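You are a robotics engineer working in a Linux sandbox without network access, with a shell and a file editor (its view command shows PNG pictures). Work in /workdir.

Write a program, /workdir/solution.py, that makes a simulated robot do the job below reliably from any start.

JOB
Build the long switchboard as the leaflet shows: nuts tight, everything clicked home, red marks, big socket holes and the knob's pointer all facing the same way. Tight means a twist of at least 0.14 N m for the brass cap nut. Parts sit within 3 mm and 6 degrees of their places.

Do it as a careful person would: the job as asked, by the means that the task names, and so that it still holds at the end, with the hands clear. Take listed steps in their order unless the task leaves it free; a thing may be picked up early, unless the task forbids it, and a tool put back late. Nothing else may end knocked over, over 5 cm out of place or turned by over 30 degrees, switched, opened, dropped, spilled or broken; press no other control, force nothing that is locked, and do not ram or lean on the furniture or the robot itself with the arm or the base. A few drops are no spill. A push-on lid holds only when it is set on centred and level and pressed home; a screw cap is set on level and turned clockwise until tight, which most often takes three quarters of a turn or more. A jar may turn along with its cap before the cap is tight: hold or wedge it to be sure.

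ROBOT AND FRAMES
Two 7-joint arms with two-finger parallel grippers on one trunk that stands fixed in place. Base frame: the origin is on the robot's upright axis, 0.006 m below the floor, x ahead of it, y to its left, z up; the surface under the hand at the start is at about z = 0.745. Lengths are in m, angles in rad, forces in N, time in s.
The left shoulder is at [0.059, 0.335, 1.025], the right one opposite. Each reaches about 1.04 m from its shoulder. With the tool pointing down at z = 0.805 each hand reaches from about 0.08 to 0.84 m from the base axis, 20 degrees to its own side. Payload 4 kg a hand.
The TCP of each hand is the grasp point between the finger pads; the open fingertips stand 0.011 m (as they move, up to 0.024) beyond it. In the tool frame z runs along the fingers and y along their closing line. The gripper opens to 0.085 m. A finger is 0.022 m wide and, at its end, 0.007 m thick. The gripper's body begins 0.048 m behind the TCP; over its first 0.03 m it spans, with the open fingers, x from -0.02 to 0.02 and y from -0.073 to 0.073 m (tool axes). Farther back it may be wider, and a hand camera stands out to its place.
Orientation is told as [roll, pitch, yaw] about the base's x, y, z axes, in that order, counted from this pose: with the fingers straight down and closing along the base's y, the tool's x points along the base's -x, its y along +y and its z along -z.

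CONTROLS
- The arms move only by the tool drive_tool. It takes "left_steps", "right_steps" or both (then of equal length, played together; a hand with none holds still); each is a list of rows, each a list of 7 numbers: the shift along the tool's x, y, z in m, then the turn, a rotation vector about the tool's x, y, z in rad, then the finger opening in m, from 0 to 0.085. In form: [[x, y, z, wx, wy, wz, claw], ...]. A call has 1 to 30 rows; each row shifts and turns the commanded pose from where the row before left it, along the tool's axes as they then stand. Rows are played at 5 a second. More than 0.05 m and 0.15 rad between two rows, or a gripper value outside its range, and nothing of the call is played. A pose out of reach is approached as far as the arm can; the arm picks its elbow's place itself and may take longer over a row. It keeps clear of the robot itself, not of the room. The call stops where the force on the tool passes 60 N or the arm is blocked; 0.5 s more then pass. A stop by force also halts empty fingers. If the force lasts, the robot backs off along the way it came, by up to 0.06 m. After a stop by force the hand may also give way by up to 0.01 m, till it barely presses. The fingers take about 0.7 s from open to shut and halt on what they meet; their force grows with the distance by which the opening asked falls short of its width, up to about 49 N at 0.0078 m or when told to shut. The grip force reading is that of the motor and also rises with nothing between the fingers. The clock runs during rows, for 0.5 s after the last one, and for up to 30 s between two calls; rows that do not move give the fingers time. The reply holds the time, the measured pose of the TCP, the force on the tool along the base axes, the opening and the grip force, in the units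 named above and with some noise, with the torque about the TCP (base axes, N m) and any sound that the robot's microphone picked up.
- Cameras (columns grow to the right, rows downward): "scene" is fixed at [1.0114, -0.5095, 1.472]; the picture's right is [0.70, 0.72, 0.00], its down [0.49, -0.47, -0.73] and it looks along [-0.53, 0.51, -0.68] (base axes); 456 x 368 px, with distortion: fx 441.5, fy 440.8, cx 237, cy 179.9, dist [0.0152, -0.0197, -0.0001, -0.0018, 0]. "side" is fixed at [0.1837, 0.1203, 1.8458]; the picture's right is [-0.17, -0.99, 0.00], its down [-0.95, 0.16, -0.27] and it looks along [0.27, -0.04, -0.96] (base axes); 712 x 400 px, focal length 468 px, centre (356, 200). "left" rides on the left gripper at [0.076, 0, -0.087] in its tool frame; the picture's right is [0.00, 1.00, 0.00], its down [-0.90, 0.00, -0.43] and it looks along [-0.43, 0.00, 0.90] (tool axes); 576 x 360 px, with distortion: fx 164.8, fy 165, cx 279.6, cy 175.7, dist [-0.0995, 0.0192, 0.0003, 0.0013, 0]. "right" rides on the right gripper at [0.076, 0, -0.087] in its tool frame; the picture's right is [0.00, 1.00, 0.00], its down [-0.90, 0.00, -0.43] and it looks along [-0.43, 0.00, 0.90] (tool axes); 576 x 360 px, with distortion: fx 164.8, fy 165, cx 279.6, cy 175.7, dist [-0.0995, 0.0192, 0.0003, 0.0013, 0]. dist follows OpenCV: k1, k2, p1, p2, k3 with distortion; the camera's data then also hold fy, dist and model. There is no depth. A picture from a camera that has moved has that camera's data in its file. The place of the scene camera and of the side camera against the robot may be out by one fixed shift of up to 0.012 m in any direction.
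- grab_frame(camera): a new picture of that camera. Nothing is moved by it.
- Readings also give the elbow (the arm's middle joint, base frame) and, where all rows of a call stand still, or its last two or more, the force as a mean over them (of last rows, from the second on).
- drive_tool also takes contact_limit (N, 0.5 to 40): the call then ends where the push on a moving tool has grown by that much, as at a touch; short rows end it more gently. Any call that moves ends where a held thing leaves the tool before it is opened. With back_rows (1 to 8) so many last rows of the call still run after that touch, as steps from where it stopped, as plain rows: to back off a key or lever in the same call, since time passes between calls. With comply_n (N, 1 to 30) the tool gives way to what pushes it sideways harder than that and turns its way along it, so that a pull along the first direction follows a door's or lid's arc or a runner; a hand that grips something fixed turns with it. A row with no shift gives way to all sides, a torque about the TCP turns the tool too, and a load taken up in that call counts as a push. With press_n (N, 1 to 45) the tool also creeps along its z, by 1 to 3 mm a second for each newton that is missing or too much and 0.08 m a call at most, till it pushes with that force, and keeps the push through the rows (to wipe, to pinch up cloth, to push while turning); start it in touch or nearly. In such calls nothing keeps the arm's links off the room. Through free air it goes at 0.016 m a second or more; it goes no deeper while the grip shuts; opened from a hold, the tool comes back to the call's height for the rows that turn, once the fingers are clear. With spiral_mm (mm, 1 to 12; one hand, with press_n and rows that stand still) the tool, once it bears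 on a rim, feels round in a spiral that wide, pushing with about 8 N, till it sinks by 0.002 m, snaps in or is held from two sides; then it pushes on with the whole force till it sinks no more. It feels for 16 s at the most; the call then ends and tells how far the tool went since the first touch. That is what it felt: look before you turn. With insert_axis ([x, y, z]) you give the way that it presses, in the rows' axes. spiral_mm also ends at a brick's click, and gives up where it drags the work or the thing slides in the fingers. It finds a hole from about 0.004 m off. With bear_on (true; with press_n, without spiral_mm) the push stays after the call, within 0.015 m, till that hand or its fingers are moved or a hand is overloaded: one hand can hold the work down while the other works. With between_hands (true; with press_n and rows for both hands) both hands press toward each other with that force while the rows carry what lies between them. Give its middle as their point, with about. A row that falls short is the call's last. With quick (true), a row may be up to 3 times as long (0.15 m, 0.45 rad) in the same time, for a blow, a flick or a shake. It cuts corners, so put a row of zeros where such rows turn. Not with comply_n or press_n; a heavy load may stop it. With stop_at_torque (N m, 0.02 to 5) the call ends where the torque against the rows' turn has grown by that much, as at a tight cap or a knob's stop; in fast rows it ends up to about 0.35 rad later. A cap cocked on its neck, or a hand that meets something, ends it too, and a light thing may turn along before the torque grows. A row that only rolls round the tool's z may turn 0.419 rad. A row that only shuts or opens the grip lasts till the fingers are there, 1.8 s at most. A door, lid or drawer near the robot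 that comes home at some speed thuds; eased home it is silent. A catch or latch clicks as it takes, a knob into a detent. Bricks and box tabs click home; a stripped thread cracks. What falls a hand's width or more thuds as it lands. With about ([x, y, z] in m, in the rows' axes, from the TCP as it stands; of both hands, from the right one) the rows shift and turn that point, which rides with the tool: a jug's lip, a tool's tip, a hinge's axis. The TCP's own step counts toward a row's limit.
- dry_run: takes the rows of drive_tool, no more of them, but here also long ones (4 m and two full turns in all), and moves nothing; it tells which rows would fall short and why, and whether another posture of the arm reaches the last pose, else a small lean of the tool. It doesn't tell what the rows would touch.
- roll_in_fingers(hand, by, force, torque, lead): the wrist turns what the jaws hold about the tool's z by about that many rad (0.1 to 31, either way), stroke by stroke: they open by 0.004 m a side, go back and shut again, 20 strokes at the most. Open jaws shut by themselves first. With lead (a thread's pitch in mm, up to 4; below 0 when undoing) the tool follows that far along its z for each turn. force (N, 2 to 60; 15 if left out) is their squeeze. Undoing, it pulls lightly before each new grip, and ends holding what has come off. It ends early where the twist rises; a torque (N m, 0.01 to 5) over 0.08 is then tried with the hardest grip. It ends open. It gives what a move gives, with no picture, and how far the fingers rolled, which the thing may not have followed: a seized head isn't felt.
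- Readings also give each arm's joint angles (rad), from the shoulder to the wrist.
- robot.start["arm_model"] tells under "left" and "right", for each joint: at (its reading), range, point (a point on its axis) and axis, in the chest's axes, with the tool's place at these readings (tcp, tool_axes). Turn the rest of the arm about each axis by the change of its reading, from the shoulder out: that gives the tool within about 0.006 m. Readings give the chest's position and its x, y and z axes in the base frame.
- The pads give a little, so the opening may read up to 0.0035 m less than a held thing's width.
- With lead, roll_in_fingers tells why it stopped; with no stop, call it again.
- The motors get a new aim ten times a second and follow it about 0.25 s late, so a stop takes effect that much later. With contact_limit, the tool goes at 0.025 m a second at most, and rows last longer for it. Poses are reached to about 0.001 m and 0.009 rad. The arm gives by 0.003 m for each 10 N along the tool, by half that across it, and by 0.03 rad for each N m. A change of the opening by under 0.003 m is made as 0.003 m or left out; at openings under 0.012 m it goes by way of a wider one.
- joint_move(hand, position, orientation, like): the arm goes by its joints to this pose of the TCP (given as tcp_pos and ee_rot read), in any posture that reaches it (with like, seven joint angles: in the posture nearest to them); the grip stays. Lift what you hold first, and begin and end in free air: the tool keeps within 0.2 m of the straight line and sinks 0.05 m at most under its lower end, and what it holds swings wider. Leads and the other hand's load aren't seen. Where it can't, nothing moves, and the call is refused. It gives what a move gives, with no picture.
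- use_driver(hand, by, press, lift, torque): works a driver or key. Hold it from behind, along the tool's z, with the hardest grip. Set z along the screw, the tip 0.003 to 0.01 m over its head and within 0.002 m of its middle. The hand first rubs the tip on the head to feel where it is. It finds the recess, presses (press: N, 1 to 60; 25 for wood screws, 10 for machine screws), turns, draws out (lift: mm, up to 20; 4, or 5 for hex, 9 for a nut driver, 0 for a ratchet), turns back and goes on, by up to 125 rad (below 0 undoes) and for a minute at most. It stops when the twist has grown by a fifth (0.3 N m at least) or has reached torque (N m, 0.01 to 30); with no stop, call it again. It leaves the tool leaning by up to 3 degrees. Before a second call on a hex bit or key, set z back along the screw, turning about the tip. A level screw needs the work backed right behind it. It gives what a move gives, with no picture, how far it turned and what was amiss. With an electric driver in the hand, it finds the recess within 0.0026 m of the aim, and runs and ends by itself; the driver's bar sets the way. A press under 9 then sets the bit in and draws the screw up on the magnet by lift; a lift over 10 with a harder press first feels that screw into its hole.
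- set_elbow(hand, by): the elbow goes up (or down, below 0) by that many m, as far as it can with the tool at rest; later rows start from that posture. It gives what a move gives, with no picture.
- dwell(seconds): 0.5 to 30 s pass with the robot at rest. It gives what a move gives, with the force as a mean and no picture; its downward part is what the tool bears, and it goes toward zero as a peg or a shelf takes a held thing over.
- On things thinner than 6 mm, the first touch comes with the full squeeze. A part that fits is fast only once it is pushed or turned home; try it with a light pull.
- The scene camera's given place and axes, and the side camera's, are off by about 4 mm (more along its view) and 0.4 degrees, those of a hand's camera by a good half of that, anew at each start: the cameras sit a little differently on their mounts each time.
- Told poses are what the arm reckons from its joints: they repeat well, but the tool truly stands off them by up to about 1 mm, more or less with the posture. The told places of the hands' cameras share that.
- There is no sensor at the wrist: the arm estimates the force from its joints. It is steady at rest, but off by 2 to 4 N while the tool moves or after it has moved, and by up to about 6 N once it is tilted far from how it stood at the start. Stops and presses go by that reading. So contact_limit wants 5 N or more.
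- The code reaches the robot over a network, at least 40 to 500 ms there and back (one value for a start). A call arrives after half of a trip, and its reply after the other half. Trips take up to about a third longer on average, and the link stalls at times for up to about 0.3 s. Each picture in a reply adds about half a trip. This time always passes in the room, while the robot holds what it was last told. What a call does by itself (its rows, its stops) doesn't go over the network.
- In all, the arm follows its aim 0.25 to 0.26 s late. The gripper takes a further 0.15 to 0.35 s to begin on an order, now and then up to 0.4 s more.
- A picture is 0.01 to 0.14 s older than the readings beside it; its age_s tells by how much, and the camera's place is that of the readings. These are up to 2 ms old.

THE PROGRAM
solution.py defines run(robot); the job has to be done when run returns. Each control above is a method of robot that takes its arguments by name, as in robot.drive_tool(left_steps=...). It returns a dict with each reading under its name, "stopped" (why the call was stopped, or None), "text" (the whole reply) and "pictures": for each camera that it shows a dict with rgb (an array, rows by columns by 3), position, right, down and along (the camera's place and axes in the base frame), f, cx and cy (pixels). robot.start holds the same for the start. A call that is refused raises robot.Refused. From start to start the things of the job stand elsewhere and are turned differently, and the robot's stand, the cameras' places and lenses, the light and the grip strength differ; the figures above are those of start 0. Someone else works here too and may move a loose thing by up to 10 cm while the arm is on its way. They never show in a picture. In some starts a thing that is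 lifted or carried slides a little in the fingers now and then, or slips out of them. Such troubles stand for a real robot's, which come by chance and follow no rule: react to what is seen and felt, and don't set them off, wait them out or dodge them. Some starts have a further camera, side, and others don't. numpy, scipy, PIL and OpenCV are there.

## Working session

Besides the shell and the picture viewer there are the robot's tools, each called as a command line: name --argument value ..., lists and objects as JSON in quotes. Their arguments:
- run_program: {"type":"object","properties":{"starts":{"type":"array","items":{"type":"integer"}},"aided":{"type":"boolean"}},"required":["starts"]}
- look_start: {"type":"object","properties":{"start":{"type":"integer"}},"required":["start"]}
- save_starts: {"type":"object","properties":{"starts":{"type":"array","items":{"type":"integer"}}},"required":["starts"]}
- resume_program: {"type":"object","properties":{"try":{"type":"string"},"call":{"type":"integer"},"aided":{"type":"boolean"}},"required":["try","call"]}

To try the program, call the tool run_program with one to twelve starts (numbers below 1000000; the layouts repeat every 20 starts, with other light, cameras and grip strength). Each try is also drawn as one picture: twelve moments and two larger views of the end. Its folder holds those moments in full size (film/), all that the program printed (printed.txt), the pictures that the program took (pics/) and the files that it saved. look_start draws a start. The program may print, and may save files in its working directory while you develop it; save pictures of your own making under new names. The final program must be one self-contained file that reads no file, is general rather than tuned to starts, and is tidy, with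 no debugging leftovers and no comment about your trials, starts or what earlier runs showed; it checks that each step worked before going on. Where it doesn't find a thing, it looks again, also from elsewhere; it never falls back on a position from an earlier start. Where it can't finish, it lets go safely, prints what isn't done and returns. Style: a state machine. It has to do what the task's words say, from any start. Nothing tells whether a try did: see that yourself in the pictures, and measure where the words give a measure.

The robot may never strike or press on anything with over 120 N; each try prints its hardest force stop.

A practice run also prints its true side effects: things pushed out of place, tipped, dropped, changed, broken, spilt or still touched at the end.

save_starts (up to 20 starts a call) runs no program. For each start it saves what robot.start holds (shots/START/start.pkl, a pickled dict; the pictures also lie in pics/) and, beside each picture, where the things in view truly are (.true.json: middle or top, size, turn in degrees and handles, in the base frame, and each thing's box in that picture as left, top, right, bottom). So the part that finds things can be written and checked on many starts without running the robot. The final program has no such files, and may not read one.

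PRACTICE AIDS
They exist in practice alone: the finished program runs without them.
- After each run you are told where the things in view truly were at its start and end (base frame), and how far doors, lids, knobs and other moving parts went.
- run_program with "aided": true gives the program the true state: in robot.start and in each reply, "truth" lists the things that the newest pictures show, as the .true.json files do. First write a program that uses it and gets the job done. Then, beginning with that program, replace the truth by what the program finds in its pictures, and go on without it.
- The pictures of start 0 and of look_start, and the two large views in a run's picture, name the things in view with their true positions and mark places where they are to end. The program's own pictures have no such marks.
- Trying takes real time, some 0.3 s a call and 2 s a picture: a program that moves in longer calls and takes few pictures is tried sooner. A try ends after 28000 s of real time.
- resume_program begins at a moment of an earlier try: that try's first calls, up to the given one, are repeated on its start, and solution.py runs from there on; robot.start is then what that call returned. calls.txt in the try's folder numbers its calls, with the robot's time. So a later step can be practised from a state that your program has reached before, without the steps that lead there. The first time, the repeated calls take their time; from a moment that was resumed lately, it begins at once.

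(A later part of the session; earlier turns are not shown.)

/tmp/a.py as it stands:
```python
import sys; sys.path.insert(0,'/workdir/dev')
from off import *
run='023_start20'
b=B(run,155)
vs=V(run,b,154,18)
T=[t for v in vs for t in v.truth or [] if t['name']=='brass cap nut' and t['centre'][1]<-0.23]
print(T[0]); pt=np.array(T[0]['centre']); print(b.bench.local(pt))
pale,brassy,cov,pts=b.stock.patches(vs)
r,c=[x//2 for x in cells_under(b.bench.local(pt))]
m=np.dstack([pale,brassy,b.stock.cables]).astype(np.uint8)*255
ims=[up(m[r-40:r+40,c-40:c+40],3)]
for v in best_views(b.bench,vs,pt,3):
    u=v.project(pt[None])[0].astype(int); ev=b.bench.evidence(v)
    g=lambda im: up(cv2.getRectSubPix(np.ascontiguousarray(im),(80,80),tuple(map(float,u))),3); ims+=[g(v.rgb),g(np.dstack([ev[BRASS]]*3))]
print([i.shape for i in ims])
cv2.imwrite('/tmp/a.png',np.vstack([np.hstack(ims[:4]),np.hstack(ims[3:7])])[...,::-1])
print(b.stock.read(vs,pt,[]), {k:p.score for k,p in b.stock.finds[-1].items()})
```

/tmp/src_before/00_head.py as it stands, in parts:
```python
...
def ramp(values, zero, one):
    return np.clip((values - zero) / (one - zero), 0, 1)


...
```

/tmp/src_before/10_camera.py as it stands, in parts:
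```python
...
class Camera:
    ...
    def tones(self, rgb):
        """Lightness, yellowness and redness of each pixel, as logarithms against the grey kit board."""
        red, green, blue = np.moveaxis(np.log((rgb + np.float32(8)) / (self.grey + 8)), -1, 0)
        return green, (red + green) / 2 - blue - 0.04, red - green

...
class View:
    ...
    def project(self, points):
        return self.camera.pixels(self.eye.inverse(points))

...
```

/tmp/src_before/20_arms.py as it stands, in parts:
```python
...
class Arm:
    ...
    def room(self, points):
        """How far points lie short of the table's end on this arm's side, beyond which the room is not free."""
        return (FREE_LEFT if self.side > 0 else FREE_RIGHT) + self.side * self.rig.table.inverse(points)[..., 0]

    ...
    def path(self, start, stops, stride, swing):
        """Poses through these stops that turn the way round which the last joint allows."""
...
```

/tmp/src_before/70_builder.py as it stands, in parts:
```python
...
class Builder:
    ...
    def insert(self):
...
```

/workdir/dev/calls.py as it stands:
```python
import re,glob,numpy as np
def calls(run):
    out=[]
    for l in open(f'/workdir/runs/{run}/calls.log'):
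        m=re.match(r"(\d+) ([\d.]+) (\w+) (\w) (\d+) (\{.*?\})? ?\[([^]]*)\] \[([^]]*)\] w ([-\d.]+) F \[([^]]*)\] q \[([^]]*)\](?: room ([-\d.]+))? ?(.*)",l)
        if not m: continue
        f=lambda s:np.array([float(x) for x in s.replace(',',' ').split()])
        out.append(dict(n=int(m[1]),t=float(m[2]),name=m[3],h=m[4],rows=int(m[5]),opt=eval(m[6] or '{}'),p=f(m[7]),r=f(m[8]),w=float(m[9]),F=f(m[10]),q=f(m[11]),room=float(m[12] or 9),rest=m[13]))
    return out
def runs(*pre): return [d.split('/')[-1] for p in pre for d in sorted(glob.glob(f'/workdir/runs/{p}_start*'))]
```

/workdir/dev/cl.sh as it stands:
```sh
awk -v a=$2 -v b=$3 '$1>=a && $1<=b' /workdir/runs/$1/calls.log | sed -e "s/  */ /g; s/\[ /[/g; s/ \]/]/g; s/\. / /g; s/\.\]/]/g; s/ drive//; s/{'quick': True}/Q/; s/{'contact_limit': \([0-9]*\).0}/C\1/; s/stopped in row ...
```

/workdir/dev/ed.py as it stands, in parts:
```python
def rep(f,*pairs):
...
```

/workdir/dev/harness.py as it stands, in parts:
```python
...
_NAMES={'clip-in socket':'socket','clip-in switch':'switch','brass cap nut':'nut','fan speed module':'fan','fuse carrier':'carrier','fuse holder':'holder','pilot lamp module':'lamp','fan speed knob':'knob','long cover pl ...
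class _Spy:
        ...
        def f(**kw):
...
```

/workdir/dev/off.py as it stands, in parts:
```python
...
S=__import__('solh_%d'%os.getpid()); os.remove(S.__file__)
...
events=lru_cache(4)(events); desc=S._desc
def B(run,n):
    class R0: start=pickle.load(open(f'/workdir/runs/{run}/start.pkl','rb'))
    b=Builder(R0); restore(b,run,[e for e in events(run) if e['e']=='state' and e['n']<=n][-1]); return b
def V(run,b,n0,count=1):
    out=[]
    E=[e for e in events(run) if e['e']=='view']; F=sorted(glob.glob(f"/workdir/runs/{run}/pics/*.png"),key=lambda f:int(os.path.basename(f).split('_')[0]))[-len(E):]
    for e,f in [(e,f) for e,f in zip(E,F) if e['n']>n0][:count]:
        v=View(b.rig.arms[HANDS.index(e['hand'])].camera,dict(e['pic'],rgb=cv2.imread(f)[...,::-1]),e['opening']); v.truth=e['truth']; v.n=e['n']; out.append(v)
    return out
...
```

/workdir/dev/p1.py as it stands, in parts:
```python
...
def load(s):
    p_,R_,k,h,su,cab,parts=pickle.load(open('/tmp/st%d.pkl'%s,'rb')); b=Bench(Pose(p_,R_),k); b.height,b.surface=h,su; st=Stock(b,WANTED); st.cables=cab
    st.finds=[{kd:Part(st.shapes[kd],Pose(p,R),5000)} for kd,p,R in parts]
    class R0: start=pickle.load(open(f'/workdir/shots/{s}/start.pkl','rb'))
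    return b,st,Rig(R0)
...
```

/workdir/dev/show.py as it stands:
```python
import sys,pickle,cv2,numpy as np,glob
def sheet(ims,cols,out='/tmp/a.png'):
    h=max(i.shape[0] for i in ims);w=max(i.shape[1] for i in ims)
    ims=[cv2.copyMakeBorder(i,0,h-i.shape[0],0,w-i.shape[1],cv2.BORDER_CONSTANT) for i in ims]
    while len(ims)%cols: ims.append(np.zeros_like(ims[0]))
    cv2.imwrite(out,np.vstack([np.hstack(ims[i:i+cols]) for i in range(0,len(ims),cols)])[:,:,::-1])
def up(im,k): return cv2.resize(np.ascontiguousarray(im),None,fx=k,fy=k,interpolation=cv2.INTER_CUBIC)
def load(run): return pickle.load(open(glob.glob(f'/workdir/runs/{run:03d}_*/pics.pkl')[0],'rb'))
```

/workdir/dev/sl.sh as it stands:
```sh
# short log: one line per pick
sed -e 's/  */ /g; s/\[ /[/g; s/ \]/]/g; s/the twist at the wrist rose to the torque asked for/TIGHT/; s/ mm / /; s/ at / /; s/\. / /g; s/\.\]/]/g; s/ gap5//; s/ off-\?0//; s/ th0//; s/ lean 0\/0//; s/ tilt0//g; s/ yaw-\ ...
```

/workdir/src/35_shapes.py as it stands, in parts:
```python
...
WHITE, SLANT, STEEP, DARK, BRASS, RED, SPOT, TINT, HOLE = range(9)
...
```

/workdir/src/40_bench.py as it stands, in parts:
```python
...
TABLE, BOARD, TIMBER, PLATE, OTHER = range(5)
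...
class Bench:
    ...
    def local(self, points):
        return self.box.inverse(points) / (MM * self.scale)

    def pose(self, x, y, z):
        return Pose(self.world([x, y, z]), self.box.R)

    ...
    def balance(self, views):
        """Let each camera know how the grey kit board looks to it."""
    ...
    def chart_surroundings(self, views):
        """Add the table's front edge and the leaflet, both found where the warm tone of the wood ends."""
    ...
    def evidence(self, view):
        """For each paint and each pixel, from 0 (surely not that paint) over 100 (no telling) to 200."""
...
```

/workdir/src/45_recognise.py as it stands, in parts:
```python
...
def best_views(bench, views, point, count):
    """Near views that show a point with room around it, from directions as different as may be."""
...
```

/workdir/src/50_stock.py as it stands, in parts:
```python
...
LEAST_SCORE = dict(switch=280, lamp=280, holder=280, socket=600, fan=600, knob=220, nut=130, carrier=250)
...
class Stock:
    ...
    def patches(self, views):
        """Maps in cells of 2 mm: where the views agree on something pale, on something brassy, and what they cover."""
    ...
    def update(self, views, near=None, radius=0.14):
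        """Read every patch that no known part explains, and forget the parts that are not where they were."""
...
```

View /tmp/a.png

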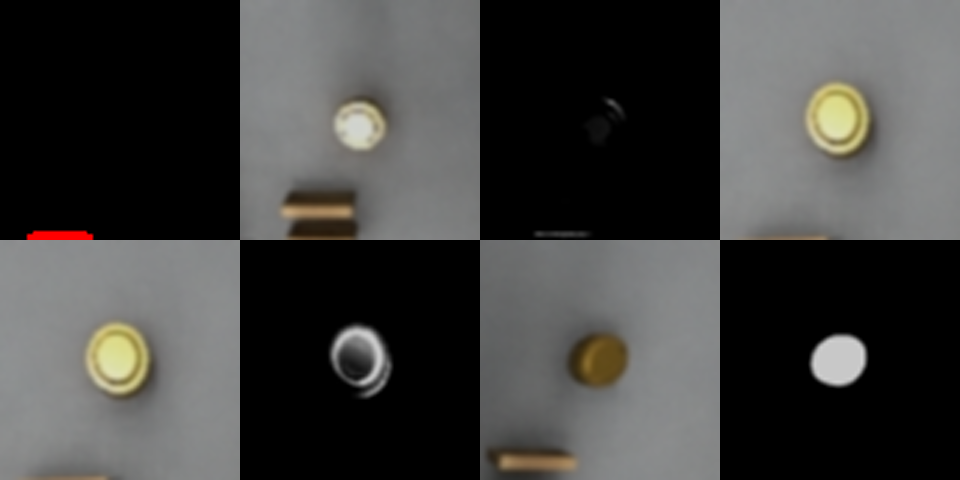

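```bash
cd /workdir && sed -n '/def tones/,/^$/p' src/10_camera.py; cat >> /tmp/a.py <<'E'
for v in best_views(b.bench,vs,pt,3):
    u=v.project(pt[None])[0].astype(int); print(v.camera.grey, v.rgb.reshape(-1,3).max(0))
    row=v.rgb[u[1]:u[1]+1,u[0]-14:u[0]+15:4]; print(row[0].tolist()); print(np.round(np.array(v.camera.tones(row))[:,0]*100)); print(b.bench.evidence(v)[[WHITE,SLANT,BRASS],u[1],u[0]-14:u[0]+15:4])
E
python /tmp/a.py | cut -c1-300 | tail -24; cat src/45_recognise.py
```

```text
    def tones(self, rgb):
        """Lightness, yellowness and redness of each pixel, as logarithms against the grey kit board."""
        red, green, blue = np.moveaxis(np.log((rgb + np.float32(8)) / (self.grey + 8)), -1, 0)
        return green, (red + green) / 2 - blue - 0.04, red - green

[123. 124. 123.] [211 213 211]
[[133, 133, 131], [127, 123, 119], [186, 184, 162], [209, 211, 204], [210, 209, 192], [190, 181, 142], [91, 87, 81], [110, 109, 108]]
[[  7.  -1.  37.  51.  50.  36. -33. -12.]
 [ -3.   0.   8.  -2.   4.  21.   4.  -3.]
 [  1.   4.   2.  -0.   1.   5.   5.   2.]]
[[  0   0 200 200 200 128   0   0]
 [100 100 200 200 200 128 100 100]
 [  0   0   0  13  13   5   0   0]]
[123. 124. 123.] [238 237 227]
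[[133, 132, 130], [208, 196, 149], [222, 221, 160], [220, 224, 159], [220, 222, 151], [155, 146, 72], [109, 102, 71], [115, 114, 114]]
[[  6.  44.  55.  56.  56.  15. -18.  -8.]
 [ -3.  25.  27.  28.  32.  64.  32.  -4.]
 [  1.   6.   1.  -1.  -0.   6.   7.   2.]]
[[  0  76  46  34   0   0   0   0]
 [100  76  46  34   0   0   0 100]
 [  0  23  34  38  61 200  59   0]]
[123. 124. 123.] [240 236 228]
[[87, 88, 87], [56, 49, 38], [88, 68, 25], [104, 79, 24], [98, 75, 27], [95, 73, 26], [122, 118, 109], [128, 130, 130]]
[[-32. -84. -55. -42. -46. -49.  -5.   4.]
 [ -4.  23.  91. 108.  94.  94.   5.  -5.]
 [ -0.  12.  24.  26.  25.  25.   4.  -1.]]
[[  0   0   0   0   0   0   0   0]
 [100  51   0   0   0   0 100 100]
 [  0  14 200 200 200 200   0   0]]
# ---------------------------------------------------------------------------
# Recognising the loose parts
# ---------------------------------------------------------------------------

CROP_SIZE, CROP_PITCH = 144, 0.7 * MM
EDGE_WORTH = 2.0
ANY_WAY = np.diag([MM, MM, MM, 0.06, 0.06, 0.06])
NO_TILTING = ANY_WAY[[0, 1, 2, 5]]


def axes_along(z, hint):
    x = unit(np.cross(hint, z))
    return np.column_stack([x, np.cross(z, x), z])


def attitudes(ups, step):
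    """Rotations that turn each of these directions of a part upward, each with many turns about the upright."""
    return np.array([[spin(Z, degrees) @ axes_along(up, Y).T for degrees in range(0, 360, step)] for up in ups])


ANY_ATTITUDES = attitudes(spread_directions(80), 20)
REST_ATTITUDES = {kind: attitudes([spin(Y, tilt) @ Z for tilt in (*tilts, -tilts[1])], 10) for kind, tilts in RESTS.items()}
ROUND_ATTITUDES = np.array([spin(Z, degrees) @ spin(X, tilt) for tilt, step in
                            ((0, 360), (45, 45), (90, 20), (135, 45), (180, 360)) for degrees in range(0, 360, step)])


class Crop:
    """The surroundings of a point, as one view would show them if it looked straight at that point."""

    def __init__(self, bench, view, point, others=()):
        self.eye = Pose(view.eye.p, axes_along(unit(point - view.eye.p), view.eye.R[:, 1]))
        self.focal = np.float32(np.linalg.norm(point - view.eye.p) / CROP_PITCH)
        across, down = np.meshgrid(*[np.arange(CROP_SIZE) - CROP_SIZE / 2] * 2)
        rays = unit(np.dstack([across, down, 0 * down + self.focal])) @ self.eye.R.T
        pixels = view.project(self.eye.p + rays)
        self.rgb = sample(view.rgb, pixels)
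        free = np.uint8(~bench.hides(self.eye.p, rays, point))
        for other in others:
            corners = self.eye.inverse(other.corners)
            cv2.fillConvexPoly(free, hull(corners[:, :2] * self.focal / corners[:, 2:] + CROP_SIZE / 2), 0)
        valid = free * sample(view.unmasked(3), pixels)
        light, yellow, red = view.camera.tones(self.rgb)
        window = cv2.getStructuringElement(cv2.MORPH_ELLIPSE, (21, 21))
        spot = ramp(cv2.morphologyEx(light, cv2.MORPH_BLACKHAT, window), 0.03, 0.3)
        blush = cv2.morphologyEx(cv2.GaussianBlur(red, (0, 0), 1), cv2.MORPH_TOPHAT, window)
        tint = 1.3 * blush / (cv2.dilate(blush, window) + 0.1)
        hoop = cv2.circle(np.zeros((15, 15), np.uint8), (7, 7), 7, 1)
        hole = ramp(cv2.erode(light, hoop) - cv2.erode(light, None), 0.03, 0.35)
        paints = [(sample(layer, pixels) / 100 - 1) * valid for layer in bench.evidence(view)]
        self.paints = np.vstack(paints + [(mark - 0.3) * valid for mark in (spot, tint, hole)]).astype(np.float32)
        self.blurred = cv2.GaussianBlur(self.paints, (0, 0), 3)
        slopes = [cv2.Scharr(tone, -1, 1, 0) + 1j * cv2.Scharr(tone, -1, 0, 1) for tone in (np.exp(light / 2) * 2, yellow)]
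        energy = cv2.GaussianBlur(sum(np.abs(slope) ** 2 for slope in slopes), (0, 0), 2.5)
        grain = sum(slope ** 2 for slope in slopes) / (energy + 1.0) / 2 * valid
        self.grain = np.dstack([grain.real, grain.imag]).astype(np.float32)

    def pixels(self, p, R, points):
        placed = (R.reshape(-1, 3) @ points).reshape(len(R), 3, -1) + p[..., None]
        zoom = self.focal / placed[:, 2]
        return [np.clip(placed[:, i] * zoom + CROP_SIZE / 2, 0, CROP_SIZE - 1) for i in (0, 1)]

    def score(self, samples, p, R, sharp):
        """How many square mm speak for each pose; p and R hold groups of poses that lie close together."""
        groups = p.shape[:2]
        layers = np.repeat(samples.looks(np.float32(R[:, 0, 2])), groups[1], 0)
        p, R = np.float32(self.eye.inverse(p)).reshape(-1, 3), np.float32(self.eye.R.T @ R).reshape(-1, 3, 3)
        toward = -np.einsum("hij,hi->hj", R, unit(p))
        line = np.argmax(toward[::groups[1]] @ SIGHT_LINES.T, 1)
        across, down = self.pixels(p, R, samples.points)
        found = cv2.remap(self.paints if sharp else self.blurred, across, down + layers * CROP_SIZE, cv2.INTER_LINEAR)
        total = (found * np.minimum(toward @ samples.normals, 1)).reshape(*groups, -1) @ samples.areas[line, :, None]
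        if sharp:
            grain = cv2.remap(self.grain, *self.pixels(p, R, samples.edge_points), cv2.INTER_LINEAR)
            a, b = R[:, 0] @ samples.tangents, R[:, 1] @ samples.tangents
            along = ((b * b - a * a) * grain[..., 0] - 2 * a * b * grain[..., 1]) / np.sqrt(a * a + b * b + 1e-3)
            total += EDGE_WORTH * along.reshape(*groups, -1) @ samples.lengths[line, :, None]
        return total[..., 0]


@dataclass(eq=False)
class Part:
    """A part as it was last seen."""
    shape: Shape
    pose: Pose
    score: float = 0.0

    @property
    def kind(self):
        return self.shape.kind

    @property
    def centre(self):
        return self.pose(self.shape.centre)

    @property
    def corners(self):
        return self.pose(self.shape.corners)


def best_views(bench, views, point, count):
    """Near views that show a point with room around it, from directions as different as may be."""
    around = point + np.vstack([ring(8) * 0.025, ring(4) * 0.008])
    worth = np.array([np.mean(view.shows(view.project(around)) & ~bench.hides(view.eye.p, unit(around - view.eye.p), point)) ** 3
                      * unit(view.eye.inverse(point))[2] / np.linalg.norm(view.eye.p - point) for view in views])
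    lines = unit([view.eye.p - point for view in views])
    chosen = []
    while len(chosen) < count and worth.max() > 0.7:
        chosen.append(views[worth.argmax()])
        worth *= ramp(np.linalg.norm(lines - lines[worth.argmax()], axis=1), 0, 0.5)
    return chosen


class Matcher:
    """Finds the pose of a shape that best explains some crops and lets it rest on the bench."""

    def __init__(self, bench, crops, shape):
        self.bench, self.crops, self.shape = bench, crops, shape

    def off_rest(self, R):
        """By how many degrees these attitudes are tilted beyond the nearest natural one."""
        beyond = np.degrees(np.arccos(np.clip(R[..., 2, 2:], -1, 1))) - RESTS[self.shape.kind]
        return np.take_along_axis(beyond, np.abs(beyond).argmin(-1)[..., None], -1)[..., 0]

    def doubt(self, p, R, sharp):
        """What speaks against poses whatever the pictures show."""
        frame = np.swapaxes(R @ self.shape.coarse.edge_points, -1, -2) + p[..., None, :]
        askew = np.minimum(np.abs(self.off_rest(R)), 10) * (4 if self.shape.kind in ROUND else 2)
        return 30 * np.clip(self.bench.unrest(frame) - 2, 0, 12) + sharp * askew

    def rate(self, p, R, sharp):
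        samples = self.shape.fine if sharp else self.shape.coarse
        return np.average([crop.score(samples, p, R, sharp) for crop in self.crops], 0,
                          [crop.focal ** -1.5 for crop in self.crops])

    def climb(self, p, R, strides, sharp, freedom=ANY_WAY):
        """Improve many poses of the shape's centre at once, in strides of so many mm; the best comes first."""
        count = len(freedom)
        probes = np.vstack([np.zeros(count), np.eye(count), -np.eye(count)])
        p, each = np.broadcast_to(p, (len(R), 3)), np.arange(len(R))
        for stride in strides:
            def trial(steps):
                steps = stride * steps @ freedom
                turns = turn(steps[..., 3:].reshape(-1, 3)).reshape(len(steps), -1, 3, 3)
                moved = p[:, None] + steps[..., :3], turns @ R[:, None]
                return *moved, self.rate(*moved, sharp) - self.doubt(*moved, sharp)

            scores = trial(probes[None])[2]
            here, ahead, behind = np.split(scores, [1, 1 + count], 1)
            leap = (ahead - behind) / np.maximum(2 * (2 * here - ahead - behind), np.abs(ahead - behind) / 1.5 + 1e-6)
            moved_p, moved_R, scores = trial(np.stack([0 * leap, leap, leap / 2, probes[scores.argmax(1)]], 1))
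            best = scores.argmax(1)
            p, R, scores = moved_p[each, best], moved_R[each, best], scores[each, best]
        order = np.argsort(-scores)
        return p[order], R[order], scores[order]

    def sweep(self, point, choices, count, freedom):
        """Climb from the best turn about the upright of each of the likeliest ways to lie."""
        R = choices.reshape(-1, 1, 3, 3)
        scores = self.rate(np.broadcast_to(point, R.shape[:3]), R, False).reshape(choices.shape[:2])
        ups = np.argsort(-scores.max(1))[:count]
        return self.climb(point, choices[ups, scores[ups].argmax(1)], (3, 3, 2), False, freedom)

    def rough(self, point):
        """The likeliest poses near a point, both askew and at rest on level ground, and the best score."""
        for _ in range(2):
            p, R, scores = self.sweep(point, ANY_ATTITUDES, 20, ANY_WAY)
            point = p[0]
        rest_p, rest_R, _ = self.sweep(point, REST_ATTITUDES[self.shape.kind], 4, NO_TILTING)
        return np.vstack([p, rest_p]), np.vstack([R, rest_R]), scores[0]

    def exact(self, p, R):
        """The part that fits best, starting from rough poses and trying its look-alike sides too."""
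        if self.shape.kind in ROUND:
            p, R = p[0], ROUND_ATTITUDES
        p, R, _ = self.climb(p, R, (1.5, 1), True, NO_TILTING)
        p, R, _ = self.climb(p[:10], R[:10], (1.5, 1.5, 1), True)
        if self.shape.kind == "knob":
            sides = [spin(Y, over) @ spin(Z, degrees) for over in (0, 180) for degrees in range(0, 360, 20)]
            p, R, _ = self.climb(p[0], R[0] @ sides, (1.5, 1), True)
        p, R, scores = self.climb(np.vstack([p[:2], p[:2]]), np.vstack([R[:2], R[:2] @ spin(Z, 180)]),
                                  (1, 0.7, 0.5, 0.5, 0.3), True)
        beyond = self.off_rest(R[0])
        R = spin(unit(np.cross(R[0, :, 2], Z)), beyond * (abs(beyond) < 4)) @ R[0]
        return Part(self.shape, Pose(p[0] - R @ self.shape.centre, R), float(scores[0]))


def along_pointer(views, knob):
    """A knob's pose turned the last few degrees, so that its y runs along the red line on its top."""
    xs, ys = np.meshgrid(np.linspace(-4, 4, 33), np.linspace(3.5, 11.5, 33))
    strip, total, weights = knob.pose(np.dstack([xs, ys, 0 * xs]) * knob.shape.size), 0, 1
    for view in views:
        pixels, way = view.project(strip), view.eye.p - knob.pose.p
        if degrees_between(way, knob.pose.R[:, 2]) < 60 and view.shows(pixels).all():
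            green = sample(np.float32(view.rgb[..., 1]), pixels)
            line = np.maximum(np.minimum(green[:, :1], green[:, -1:]) - green, 0.01) ** 1.5
            slope = np.polyfit(ys[:, 0], np.average(xs, 1, line), 1, w=line.sum(1))[0]
            total, weights = total + np.clip(slope, -0.15, 0.15) / (way @ way) ** 2, weights + 1 / (way @ way) ** 2
    return knob.pose @ Pose(R=turn(-Z * total / weights))
```

```bash
cd /workdir && cat dev/ed.py; cat > dev/r11.py <<'E'
"""first survey of runs, offline, against truth: python dev/r11.py 020 023 (or full run names)"""
import sys; sys.path.insert(0,'/workdir/dev')
from off import *
from calls import runs
from multiprocessing import Pool
def one(run):
    E=[e for e in events(run) if e['e']=='state' and e['state']=='SURVEY' and e['surveys']==0]
    if not E: return run+' none'
    n=E[0]['n']; b=B(run,n); vs=V(run,b,n,18); t0=time.process_time()
    b.bench.balance(vs); b.bench.chart_surroundings(vs); b.stock.update(vs)
    T={}
    for v in vs:
        for t in v.truth or []:
            if t['name'] in S._NAMES and 'plate' not in t['name']: T[tuple(np.round(t['centre'][:2],2)),t['name']]=t
    L=b.stock.loose; o=[]
    for t in T.values():
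        d=[np.linalg.norm(p.centre-t['centre']) for p in L]; p=L[np.argmin(d)]
        if min(d)>0.012 or p.kind!=S._NAMES[t['name']] or abs(p.pose.tilt-t['tilt'])>25: o.append('%s t%d@%s->%s t%d d%.0f'%(S._NAMES[t['name']],t['tilt'],b.bench.local(np.array(t['centre']))[:2].round(),p.kind,p.pose.tilt,min(d)*1e3))
    extra=[max(f.values(),key=lambda p:p.score-LEAST_SCORE[p.kind]) for f in b.stock.finds if f and not any(p in L for p in f.values())]
    return '%s miss%d reads%d %.0fs nuts %s extra %s %s'%(run,b.stock.missing,len(b.stock.finds),time.process_time()-t0,[int(p.score) for p in L if p.kind=='nut'],[(p.kind,int(p.score),*b.bench.local(p.centre)[:2].astype(int).tolist()) for p in extra],o)
if __name__=='__main__':
    with Pool(2,maxtasksperchild=2) as P:
        for s in P.imap(one,[r for a in sys.argv[1:] for r in ([a] if '_' in a else runs(a))]): print(s,flush=True)
E
python dev/r11.py 020 023
```

```text
def rep(f,*pairs):
    f=__import__('glob').glob(f'/workdir/src/{f}*')[0] if '/' not in f else '/workdir/'+f
    s=open(f).read()
    for a,b in zip(pairs[::2],pairs[1::2]):
        if isinstance(a,tuple):
            assert s.count(a[0])==1,(f,a[0],s.count(a[0])); i=s.index(a[0]); j=len(s) if a[1] is None else s.index(a[1],i+1); s=s[:i]+b+s[j:]
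        else:
            assert s.count(a)==1,(f,a,s.count(a)); s=s.replace(a,b)
    open(f,'w').write(s)
020_start1 miss0 reads14 16s nuts [418, 339] extra [] []
020_start10 miss0 reads14 15s nuts [477, 374] extra [] []
020_start13 miss0 reads14 16s nuts [291, 377] extra [] []
020_start19 miss0 reads14 16s nuts [424, 414] extra [] []
020_start3 miss0 reads16 16s nuts [489, 356] extra [('nut', 162, 518, 94)] []
020_start4 miss0 reads15 16s nuts [447, 386] extra [('nut', 152, -536, 68)] []
020_start5 miss0 reads14 16s nuts [455, 336] extra [] []
020_start7 miss0 reads14 15s nuts [464, 434] extra [] []
020_start8 miss0 reads15 16s nuts [387, 360] extra [] []
020_start9 miss0 reads14 16s nuts [439, 418] extra [] []
023_start20 miss1 reads13 15s nuts [419] extra [] ['nut t0@[ 273. -103.]->socket t0 d111']
023_start26 miss0 reads15 17s nuts [375, 282] extra [('nut', 145, 542, 80)] []
023_start30 miss0 reads14 15s nuts [513, 408] extra [] []
023_start31 miss0 reads15 16s nuts [425, 405] extra [('nut', 166, 538, 80)] []
023_start32 miss0 reads14 15s nuts [463, 473] extra [] []
023_start34 miss0 reads14 15s nuts [383, 357] extra [] []
023_start35 miss0 reads14 16s nuts [521, 349] extra [] []
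023_start36 miss0 reads14 16s nuts [430, 442] extra [] []
023_start37 miss0 reads14 15s nuts [429, 435] extra [] []
023_start38 miss0 reads14 16s nuts [346, 439] extra [] []
023_start39 miss0 reads14 16s nuts [440, 392] extra [] []
023_start5 miss0 reads14 16s nuts [457, 333] extra [] []
```

```bash
cd /workdir && cat > /tmp/e.py <<'E'
import sys; sys.path.insert(0,'/workdir/dev')
from ed import rep
rep('40',"""            glare = np.maximum(ramp(light, 0.5, 0.8), ramp(np.float32(view.rgb[..., 0]), 215, 240))
            brass = np.maximum(ramp(yellow - wood, 0.05, 0.25) + ramp(yellow - wood, -0.1, 0.1), glare) - 1
""","""            glare = np.maximum(ramp(light, 0.5, 0.8), ramp(view.rgb[..., 0] / np.float32(view.rgb[..., 0].max()), 0.8, 0.92))
            golden = yellow - wood + 0.2 * glare * (behind == BOARD)
            brass = np.maximum(ramp(golden, 0.05, 0.25) + ramp(golden, -0.1, 0.1), glare) - 1
""")
rep('50',"""where the views agree on something pale, on something brassy, and what they cover.""","""where the views agree on something pale, brassy or either, and what they cover.""",
"""        looks = [np.dstack([paints[[SLANT, RED]].max(0), paints[BRASS]]) for paints in map(self.bench.evidence, views)]
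""","""        looks = [np.dstack([paints[some].max(0) for some in ([SLANT, RED], [BRASS], [WHITE, BRASS])])
                 for paints in map(self.bench.evidence, views)]
""","return agreed[..., 0], agreed[..., 1], weights > 12","return *np.moveaxis(agreed, 2, 0), weights > 12",
"pale, brassy, covered, points = self.patches(views)","pale, brassy, either, covered, points = self.patches(views)",
"np.uint8(pale | brassy & (self.cables == 0))","np.uint8(pale | either & (self.cables == 0))")
E
python /tmp/e.py; python dev/r11.py 020 023
```

```text
020_start1 miss0 reads14 16s nuts [418, 353] extra [] []
020_start10 miss0 reads14 15s nuts [477, 374] extra [] []
020_start13 miss0 reads14 16s nuts [375, 290] extra [] []
020_start19 miss0 reads14 15s nuts [424, 414] extra [] []
020_start3 miss0 reads16 16s nuts [489, 356] extra [('nut', 161, 518, 94)] []
020_start4 miss0 reads15 16s nuts [447, 386] extra [('nut', 152, -536, 68)] []
020_start5 miss0 reads14 17s nuts [455, 337] extra [] []
020_start7 miss0 reads14 16s nuts [464, 434] extra [] []
020_start8 miss0 reads15 15s nuts [405, 391] extra [] []
020_start9 miss0 reads14 15s nuts [439, 438] extra [] []
023_start20 miss0 reads14 16s nuts [419, 280] extra [] []
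023_start26 miss0 reads15 16s nuts [406, 357] extra [('nut', 145, 542, 80)] []
023_start30 miss0 reads14 15s nuts [513, 408] extra [] []
023_start31 miss0 reads15 17s nuts [425, 405] extra [('nut', 168, 538, 80)] []
023_start32 miss0 reads14 15s nuts [463, 473] extra [] []
023_start34 miss0 reads14 16s nuts [383, 403] extra [] []
023_start35 miss0 reads14 17s nuts [521, 349] extra [] []
023_start36 miss0 reads14 15s nuts [430, 442] extra [] []
023_start37 miss0 reads14 15s nuts [430, 435] extra [] []
023_start38 miss0 reads14 16s nuts [346, 439] extra [] []
023_start39 miss0 reads14 16s nuts [440, 405] extra [] []
023_start5 miss0 reads14 16s nuts [457, 334] extra [] []
```

```bash
cd /workdir && grep -h ' nut at' runs/02[03]_start*/log.txt | grep -o 'sc[0-9]*' | sort | tr '\n' ' '; echo; sh dev/sl.sh 023_start34 | sed -n '9,24p' | cut -c1-260; sh dev/cl.sh 023_start34 689 702 's/x//'; sh dev/cl.sh 023_start20 580 592 's/x//'
```

```text
sc201 sc254 sc255 sc296 sc302 sc310 sc314 sc328 sc342 sc349 sc349 sc352 sc366 sc371 sc376 sc381 sc385 sc386 sc386 sc399 sc402 sc402 sc404 sc404 sc405 sc406 sc406 sc412 sc412 sc413 sc417 sc421 sc425 sc428 sc429 sc429 sc430 sc432 sc433 sc436 sc437 sc439 sc440 sc442 sc446 sc451 sc452 sc453 sc453 sc458 sc459 sc459 sc461 sc462 sc464 sc467 sc469 sc470 sc471 sc472 sc475 sc476 sc479 sc508 sc510 sc523 sc530 
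@278 842s switch -90 [-388 36 -29] sc1253 l FIT c1 w53 d4 <[0 -0.5 -0.8] yaw-1 tilt8>|hold <[0 -0.5 -1.5] yaw0 tilt8>|in 14.0 s2.5|touch 1.3|snap 25
@317 911s switch -68 [-410 95 -42] sc1654 l FIT c1 w53 d4 <[-0.2 -0.2 -1.2]>|hold <[-0.6 -0.4 -1.4]>|in 6.5 s2.9 3.1|touch 1.5|snap 25
@356 1000s switch +0 [-85 78 -41] sc1504 l FIT c6 w53 d4 <[-0.5 0.5 -0.8]>|hold <[-0.3 0.4 -1.5]>|in 2.4|touch 1.4|snap 25
@392 1063s switch +22 !! not found
@403 1105s SURVEY k0.964 missing 0 cpu 40 MB 237 
@433 1135s switch +22 !! not found
@448 1176s SURVEY k0.964 missing 0 cpu 44 MB 237 
@478 1205s switch +22 !! not found
@491 1243s SURVEY k0.964 missing 0 cpu 48 MB 238 
@520 1264s switch +22 !! not found
@532 1305s SURVEY k0.964 missing 0 cpu 51 MB 238 
@561 1325s switch +22 [-228 -230 -46] t52 sc727 l set c15 w53 d4 th22 lean 29/23 -> [0 -125] <[-6.4 -1.4 -2.3] yaw176 tilt70>
@587 1380s switch +22 [9 -125 -34] t70 sc829 r set c23 w53 d4 th38 lean 33/37 -> [300 -95] <[-0.1 -0.9 -0.3] yaw0 tilt70>
@620 1447s switch +22 [300 -95 -30] sc1471 r FIT c2 w53 d4 <[0.1 -0.3 -1.9]>|hold <[-0.3 -1.2 -2]>|in 1.5|touch 0.5|snap 25
@657 1519s switch +90 [-296 116 -48] t180 sc1411 l set c37 w32 off6 d-0 th142 lean 37/43 -> [-5 -122] t100 <[-0.4 0.2 0.8] yaw180 tilt180>|!! LOCATE @689 a pose was out of reach
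@689 1572s switch +90 !! not found
689 1555.9 l 2 [325.2 33.1 791] [0.4 -42.6 63.8] w 0.0428 F [-1.3, -0.5, -0.2] q [0.66, 1.292, -1.121, 1.583, -1.939, -1.876, 3.061] room 0.78 
690 1557.5 set_e l 0 {'by': 0.3} [325.3 33.3 792] [0.4 -42.6 63.8] w 0.0428 F [-2.0, -0.5, -0.7] q [0.66, 1.29, -1.121, 1.583, -1.941, -1.876, 3.061] room 0.78 
691 1559.3 l 3 [325.2 33.4 841] [0.4 -42.6 63.8] w 0.0428 F [-2.1, -0.9, -0.9] q [0.628, 1.257, -1.241, 1.576, -1.962, -1.995, 3.065] room 0.77 
692 1561.5 l 3 [325.1 33.4 840.6] [0.5 -42.6 63.8] w 0.0853 F [-2.1, -1.0, -0.8] q [0.628, 1.257, -1.239, 1.576, -1.962, -1.995, 3.065] room 0.77 
693 1562.9 set_e l 0 {'by': 0.3} [325.1 33.4 840.6] [0.5 -42.6 63.8] w 0.0853 F [-2.1, -0.9, -0.8] q [0.628, 1.257, -1.239, 1.576, -1.962, -1.995, 3.065] room 0.77 
694 1564.3 l 4 Q [353.4 52.2 840.5] [-0.1 -33.3 64.1] w 0.0853 F [-2.9, -1.0, 0.4] q [0.429, 1.344, -1.489, 1.686, -1.829, -2.047, 3.063] room 0.71 
695 1565.6 set_e l 0 {'by': 0.3} [353.5 52.1 840.6] [-0.1 -33.4 64.1] w 0.0853 F [-2.9, -1.1, 0.4] q [0.431, 1.344, -1.487, 1.684, -1.831, -2.047, 3.063] room 0.71 
696 1566.7 l 4 Q [357.2 55.4 840] [-0.3 -32.3 64.7] w 0.0853 F [-2.7, -1.4, -1.0] q [0.405, 1.354, -1.513, 1.696, -1.819, -2.051, 3.061] room 0.70 
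697 1568.0 set_e l 0 {'by': 0.3} [357.3 55.3 840.2] [-0.4 -32.3 64.7] w 0.0853 F [-2.7, -1.4, -0.9] q [0.407, 1.354, -1.513, 1.696, -1.819, -2.051, 3.061] room 0.70 
698 1569.2 l 4 Q [359.8 57.8 840.4] [-0.6 -31.2 64.8] w 0.0853 F [-1.9, 0.2, -0.6] q [0.386, 1.361, -1.536, 1.714, -1.806, -2.053, 3.06] room 0.69 
699 1570.7 set_e l 0 {'by': 0.3} [359.7 57.9 840.3] [-0.6 -31.2 64.8] w 0.0853 F [-1.9, 0.2, -0.5] q [0.386, 1.361, -1.536, 1.714, -1.806, -2.053, 3.06] room 0.69 
700 1571.8 l 4 Q [361.7 60.4 840.2] [-0.7 -30.1 64.9] w 0.0853 F [-1.3, -1.5, -0.1] q [0.365, 1.36, -1.546, 1.73, -1.803, -2.04, 3.063] room 0.68 
701 1573.6 l 4 [361.7 60.3 840.2] [-0.7 -30.1 64.9] w 0.0853 F [-1.3, -1.4, -0.1] q [0.365, 1.36, -1.546, 1.73, -1.803, -2.04, 3.063] room 0.68 
702 1575.1 l 2 [354.3 49.3 860.6] [-1.3 -30 65.2] w 0.0853 F [-0.4, 0.2, -1.6] q [0.394, 1.319, -1.56, 1.698, -1.84, -2.054, 3.06] room 0.69 
580 960.6 l 2 [587.4 -70.5 854.7] [-0.1 0.4 95.1] w 0.036 F [0.1, -0.9, 0.8] q [-2.34, -1.058, -2.569, 0.813, -0.508, 1.37, 1.094] room 0.74 
581 962.6 l 3 [587.4 -70.6 854.7] [-0.1 0.4 95.1] w 0.0851 F [0.1, -0.9, 0.9] q [-2.34, -1.058, -2.569, 0.813, -0.508, 1.37, 1.094] room 0.74 
582 965.7 l 10 Q [419.5 578.7 858.1] [-0.3 0 134.4] w 0.0851 F [-0.6, 0.0, -0.2] q [-3.06, -0.876, -1.881, 1.798, -0.911, 1.185, 2.269] room 0.52 
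583 966.8 l 2 Q [415.1 599.1 856.1] [0 -0.3 135.7] w 0.0851 F [0.1, 0.6, -0.4] q [-3.058, -1.216, -1.475, 1.765, -1.201, 1.587, 2.475] room 0.53 
584 967.6 l 2 Q [414.3 600.2 855.5] [0 -0.1 135.7] w 0.0851 F [0.1, 0.4, -0.3] q [-3.061, -1.169, -1.531, 1.765, -1.168, 1.531, 2.459] room 0.52 
585 968.4 l 2 Q [414.4 600.2 855.7] [0 -0.2 135.7] w 0.0851 F [0.0, 0.4, -0.2] q [-3.061, -1.169, -1.531, 1.765, -1.168, 1.531, 2.457] room 0.52 
586 969.8 l 4 [414.4 600.2 855.7] [0 -0.2 135.7] w 0.0851 F [0.0, 0.4, -0.3] q [-3.061, -1.169, -1.531, 1.765, -1.168, 1.531, 2.457] room 0.52 
587 970.7 l 2 [414.2 600.5 880.4] [-0.2 -0.2 135.8] w 0.0851 F [0.6, 0.1, -0.9] q [-3.056, -1.14, -1.491, 1.738, -1.133, 1.567, 2.442] room 0.52 
588 972.0 set_e l 0 {'by': 0.3} [414.3 600.4 880.5] [-0.2 -0.1 135.8] w 0.0851 F [0.6, -0.7, -0.9] q [-3.061, -1.023, -1.63, 1.738, -1.037, 1.429, 2.374] room 0.52 
589 973.6 l 5 Q [319.8 560.2 880.4] [-0.2 0 -178.7] w 0.0851 F [1.2, -0.3, 0.4] q [-2.991, -1.044, -1.415, 2.053, -1.033, 1.452, 1.89] room 0.54 
590 975.4 set_e l 0 {'by': 0.3} [319.7 560.5 880.8] [-0.1 -0.1 -178.8] w 0.0851 F [1.2, 0.7, 0.3] q [-3.058, -0.635, -1.873, 2.051, -0.728, 1.012, 1.539] room 0.50 
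591 976.6 l 2 Q [319.3 560.4 813.6] [-0.1 -0.2 -178.8] w 0.0851 F [1.2, -0.2, 0.7] q [-3.058, -0.988, -1.712, 2.129, -1.114, 1.166, 1.887] room 0.52 
```

```bash
cd /workdir && cat dev/kin.py | head -20; cat > /tmp/a.py <<'E'
import sys,pickle; sys.path.insert(0,'/workdir/dev')
from calls import *
np.set_printoptions(precision=2,suppress=True,linewidth=200)
m=pickle.load(open('/workdir/runs/023_start5/start.pkl','rb'))['arm_model']['left']; print(np.array(m['range']).T)
for run in runs('023'):
    C=calls(run)
    for h in 'lr':
        D=[c for c in C if c['h']==h]; Q=np.array([c['q'] for c in D]); N=np.array([c['n'] for c in D])
        o=[]
        for name,bad in (('q2<0',Q[:,1]<0),('q6<0',Q[:,5]<0),('lim',(np.abs(Q[:,[0,2,4,6]])>3.0).any(1)|(np.abs(Q[:,5])>2.03))):
            e=np.flatnonzero(np.diff(np.r_[0,bad,0])); s=['%d-%d'%(N[a],N[b-1]) for a,b in zip(e[::2],e[1::2])]
            if s: o.append(name+' '+','.join(s[:8]))
        if o: print(run,h,o)
E
python /tmp/a.py
```

```text
import re,numpy as np,pickle,glob
from scipy.spatial.transform import Rotation as Ro
np.set_printoptions(precision=3,suppress=True,linewidth=200)
def fk(m,q):
    P=np.array(m['point']+[m['tcp']],float); A=np.array(m['axis'],float)
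    for i in range(7):
        R=Ro.from_rotvec(A[i]*(q[i]-m['at'][i])).as_matrix(); P[i+1:]=(P[i+1:]-P[i])@R.T+P[i]; A[i+1:]=A[i+1:]@R.T
    return P+[0,0,1.025]
def calls(run,h):
    st=pickle.load(open(f'/workdir/runs/{run}/start.pkl','rb')); m=st['arm_model']['left' if h=='l' else 'right']
    for l in open(f'/workdir/runs/{run}/calls.log'):
        if l.split()[3]==h:
            q=eval(re.search(r' q (\[.*?\])',l)[1]); yield int(l.split()[0]),np.array(q),fk(m,q),l
[[-3.05 -2.2  -3.05  0.03 -3.05 -2.04 -3.05]
 [ 3.05  2.2   3.05  2.53  3.05  2.04  3.05]]
023_start20 l ['q2<0 356-868', 'lim 391-393,432-435,439-439,445-446,470-471,562-562,582-588,590-593']
023_start20 r ['q6<0 818-825']
023_start26 r ['q6<0 732-737']
023_start30 r ['q6<0 209-215,905-911']
023_start31 l ['q6<0 558-564']
023_start31 r ['q6<0 771-777']
023_start32 l ['lim 269-273,276-276']
023_start32 r ['q2<0 345-345', 'q6<0 616-617,854-860']
023_start34 l ['q2<0 1-1', 'q6<0 676-1030', 'lim 1-1,683-703,778-778,780-780,783-783,816-821,826-830,837-858']
023_start34 r ['q6<0 981-991', 'lim 139-140']
023_start35 l ['q2<0 612-612']
023_start35 r ['lim 181-185,235-236']
023_start36 r ['lim 138-139']
023_start37 r ['q6<0 738-792']
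023_start39 l ['q6<0 408-413,709-751', 'lim 749-751']
023_start39 r ['q6<0 493-497']
023_start5 l ['q6<0 861-867']
023_start5 r ['q6<0 607-630,763-772,793-796', 'lim 766-766,770-770']
```

```bash
cd /workdir && sh dev/cl.sh 023_start5 756 770 's/ w 0.[0-9]* F \[[^]]*\]//' | cut -c1-170;  sh dev/cl.sh 023_start20 352 360 's/ w 0.[0-9]* F \[[^]]*\]//'| cut -c1-170; grep -n 'room 0.0' runs/023_start26/calls.log | cut -c1-10
```

```text
756 1484.9 r 5 Q [370.4 -185.8 821.7] [8.4 14.9 177.4] q [0.801, 0.436, 0.15, 2.299, 0.623, 0.377, -1.311] room 0.43 
757 1485.9 r 2 Q [369.6 -186 805.8] [8.4 14.8 177.5] q [0.834, 0.483, 0.194, 2.316, 0.66, 0.312, -1.356] room 0.44 
758 1488.4 r 9 C6 [376.3 -190.2 779.9] [8.9 15 177.6] q [0.881, 0.576, 0.283, 2.325, 0.709, 0.206, -1.403] room 0.48 
759 1489.4 r 2 [376.3 -190.2 781.1] [8.9 15 177.5] q [0.88, 0.572, 0.281, 2.325, 0.707, 0.209, -1.401] room 0.47 
760 1491.1 r 3 [376.4 -190.2 781.1] [8.9 15.1 177.6] q [0.88, 0.572, 0.281, 2.325, 0.707, 0.209, -1.401] room 0.47 
761 1492.5 r 4 C10 [376.3 -189.4 796.3] [8.8 15.1 177.5] q [0.846, 0.522, 0.23, 2.313, 0.679, 0.276, -1.367] room 0.46 
762 1493.6 r 2 [376.4 -189.7 807.8] [8.8 15.1 177.5] q [0.82, 0.483, 0.197, 2.304, 0.654, 0.323, -1.333] room 0.44 
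763 1496.8 r 13 [417.9 -242.2 808.1] [-24.9 -9.7 111.7] q [-0.319, 0.539, -0.391, 2.461, 0.567, -0.206, -1.794] room 0.23 
764 1498.7 r 6 [434.9 -262.9 808] [-20.3 -29.5 89.4] q [-0.82, 0.763, -0.754, 2.398, 0.602, -0.134, -1.997] room 0.09 
765 1501.3 set_e r 0 {'by': 0.3} [434.6 -262.6 807.8] [-20.4 -29.4 89.5] q [-0.436, 0.614, -0.211, 2.412, 1.319, -0.461, -2.745] room 0.19 
766 1502.8 r 4 [444.3 -275.8 807.1] [-10.7 -40 72.4] q [-0.583, 0.696, -0.239, 2.361, 1.484, -0.553, -3.049] room 0.15 
767 1505.0 r 3 [444.8 -265 804.9] [-6.4 -41.7 66.8] q [-0.89, 0.852, -0.705, 2.349, 1.318, -0.222, -2.93] room 0.05 the arm was blocked (upper arm on something outside); 
768 1506.4 r 4 [444.8 -265 804.8] [-6.4 -41.7 66.8] q [-0.89, 0.853, -0.705, 2.349, 1.319, -0.222, -2.93] room 0.05 
769 1507.5 r 2 [444.9 -265 807.3] [-6.4 -41.8 66.9] q [-0.915, 0.862, -0.744, 2.349, 1.309, -0.192, -2.922] room 0.05 
770 1508.7 set_e r 0 {'by': 0.3} [445 -265.1 807.4] [-6.4 -41.7 66.9] q [-0.831, 0.805, -0.616, 2.351, 1.405, -0.298, -3.028] room 0.07 
352 598.6 r 2 [581.5 -36.7 848.6] [0.1 -0.2 -85.3] q [0.494, 0.859, -0.04, 1.183, 0.038, 1.101, 1.115] room 0.52 
353 600.1 r 3 [581.3 -36.8 905.9] [0.1 -0.2 -85.3] q [0.49, 0.799, -0.047, 1.107, 0.04, 1.236, 1.115] room 0.51 
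354 602.0 r 6 Q [458.6 -359.2 944.7] [-0.1 0.2 -148.5] q [0.12, 0.326, 0.262, 1.822, -0.103, 1.005, 0.731] room 0.39 
355 603.3 r 4 Q [400 -520.3 965.2] [0 -0.2 180] q [-0.157, 0.29, 0.456, 1.817, -0.141, 1.068, 0.665] room 0.36 
356 606.9 l 6 Q [248.9 157.3 965.6] [0 0.1 -129.1] q [-0.969, -0.208, -1.459, 2.136, -0.237, 1.04, -1.257] room 0.51 
357 608.5 l 3 Q [248.1 157.4 826.6] [0 0.1 -129] q [-1.689, -0.494, -2.098, 2.396, -0.766, 0.628, -0.691] room 0.65 
359 610.0 l 4 Q [387.3 43.1 825.9] [-0.1 0.1 -129] q [-1.871, -0.777, -2.192, 1.833, -0.771, 0.955, -0.862] room 0.74 
225:270 87
226:271 88
227:272 88
228:273 88
229:274 88
230:275 88
```

```bash
cd /workdir && sh dev/cl.sh 023_start26 263 277 's/ w 0.[0-9]* F \[[^]]*\]//' | cut -c1-170; cat > /tmp/a.py <<'E'
import sys; sys.path.insert(0,'/workdir/dev')
from off import *
from calls import runs
for run in runs('020','023'):
    b=B(run,300); a=b.rig.arms[1]; print(run[4:],(b.bench.box.p*1e3).round(),'%.0f'%np.degrees(np.arctan2(b.bench.box.R[1,0],b.bench.box.R[0,0])),'shoulder room %.2f %.2f'%(b.rig.arms[0].room(b.rig.arms[0].shoulder),a.room(a.shoulder)))
E
python /tmp/a.py
```

```text
264 870.0 r 3 Q [481.3 -346.2 818.2] [-0.1 0 171.5] q [-0.155, 0.588, -0.162, 1.902, 0.145, 0.66, -0.241] room 0.24 
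265 872.1 r 2 Q [481.4 -345 817.5] [-0.1 0 171.6] q [-0.152, 0.59, -0.161, 1.904, 0.145, 0.658, -0.244] room 0.24 
268 876.3 r 3 [481.4 -345.1 817.7] [-0.1 0 171.5] q [-0.154, 0.59, -0.161, 1.904, 0.145, 0.658, -0.244] room 0.24 
269 878.0 r 3 Q [467.7 -358.7 817.6] [-21.6 0.2 174.5] q [-0.682, 0.691, -0.494, 1.915, -0.105, 0.668, 0.269] room 0.10 
270 879.2 r 2 Q [464.8 -361.3 818.8] [-26.9 0.5 175.2] q [-0.787, 0.74, -0.555, 1.901, -0.143, 0.7, 0.368] room 0.07 
271 880.6 r 2 Q [463.8 -365.3 804.6] [-27 0.5 175.1] q [-0.791, 0.771, -0.546, 1.906, -0.136, 0.672, 0.386] room 0.07 
272 883.4 r 10 C6 [465.6 -352.2 778.8] [-27 0.5 175.2] q [-0.752, 0.824, -0.532, 1.927, -0.133, 0.59, 0.38] room 0.06 
273 884.8 r 2 [465.3 -353.9 781.1] [-26.9 0.6 175.1] q [-0.757, 0.819, -0.534, 1.927, -0.133, 0.595, 0.382] room 0.06 
274 886.9 r 3 [465.3 -353.8 781] [-26.9 0.6 175.2] q [-0.757, 0.82, -0.534, 1.927, -0.133, 0.595, 0.382] room 0.06 
275 888.5 r 4 C10 [465.4 -353.7 795.5] [-26.9 0.6 175.1] q [-0.763, 0.787, -0.543, 1.922, -0.14, 0.63, 0.374] room 0.07 
276 890.5 set_e r 0 {'by': 0.3} [465.5 -353.4 795.2] [-27 0.5 175.2] q [-0.583, 0.726, -0.269, 1.927, -0.445, 0.684, 0.658] room 0.12 
277 891.9 r 3 [464.9 -354.6 862.4] [-27 0.1 175] q [-0.576, 0.583, -0.253, 1.881, -0.419, 0.866, 0.569] room 0.14 
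start1 [545.  50. 797.] -85 shoulder room 0.47 0.36
start10 [718.  16. 788.] -84 shoulder room 0.42 0.42
start13 [ 573. -129.  803.] -97 shoulder room 0.40 0.44
start19 [590. -25. 798.] -86 shoulder room 0.40 0.43
start3 [497.  53. 798.] -88 shoulder room 0.50 0.33
start4 [560.  13. 796.] -94 shoulder room 0.51 0.32
start5 [570.  76. 803.] -89 shoulder room 0.53 0.30
start7 [625.  16. 797.] -83 shoulder room 0.42 0.42
start8 [719.   4. 793.] -83 shoulder room 0.39 0.44
start9 [481. 112. 793.] -85 shoulder room 0.54 0.29
start20 [577.  19. 803.] -85 shoulder room 0.44 0.39
start26 [586.  70. 799.] -94 shoulder room 0.58 0.26
start30 [717.  15. 790.] -84 shoulder room 0.42 0.42
start31 [687.  87. 796.] -86 shoulder room 0.51 0.32
start32 [555.  65. 804.] -91 shoulder room 0.54 0.29
start34 [463.  78. 791.] -86 shoulder room 0.52 0.32
start35 [595. -49. 793.] -93 shoulder room 0.44 0.39
start36 [499. -18. 800.] -92 shoulder room 0.46 0.37
start37 [ 574. -105.  799.] -94 shoulder room 0.40 0.44
start38 [476. -23. 794.] -90 shoulder room 0.44 0.39
start39 [590. -25. 798.] -86 shoulder room 0.40 0.43
start5 [570.  76. 803.] -89 shoulder room 0.53 0.30
```

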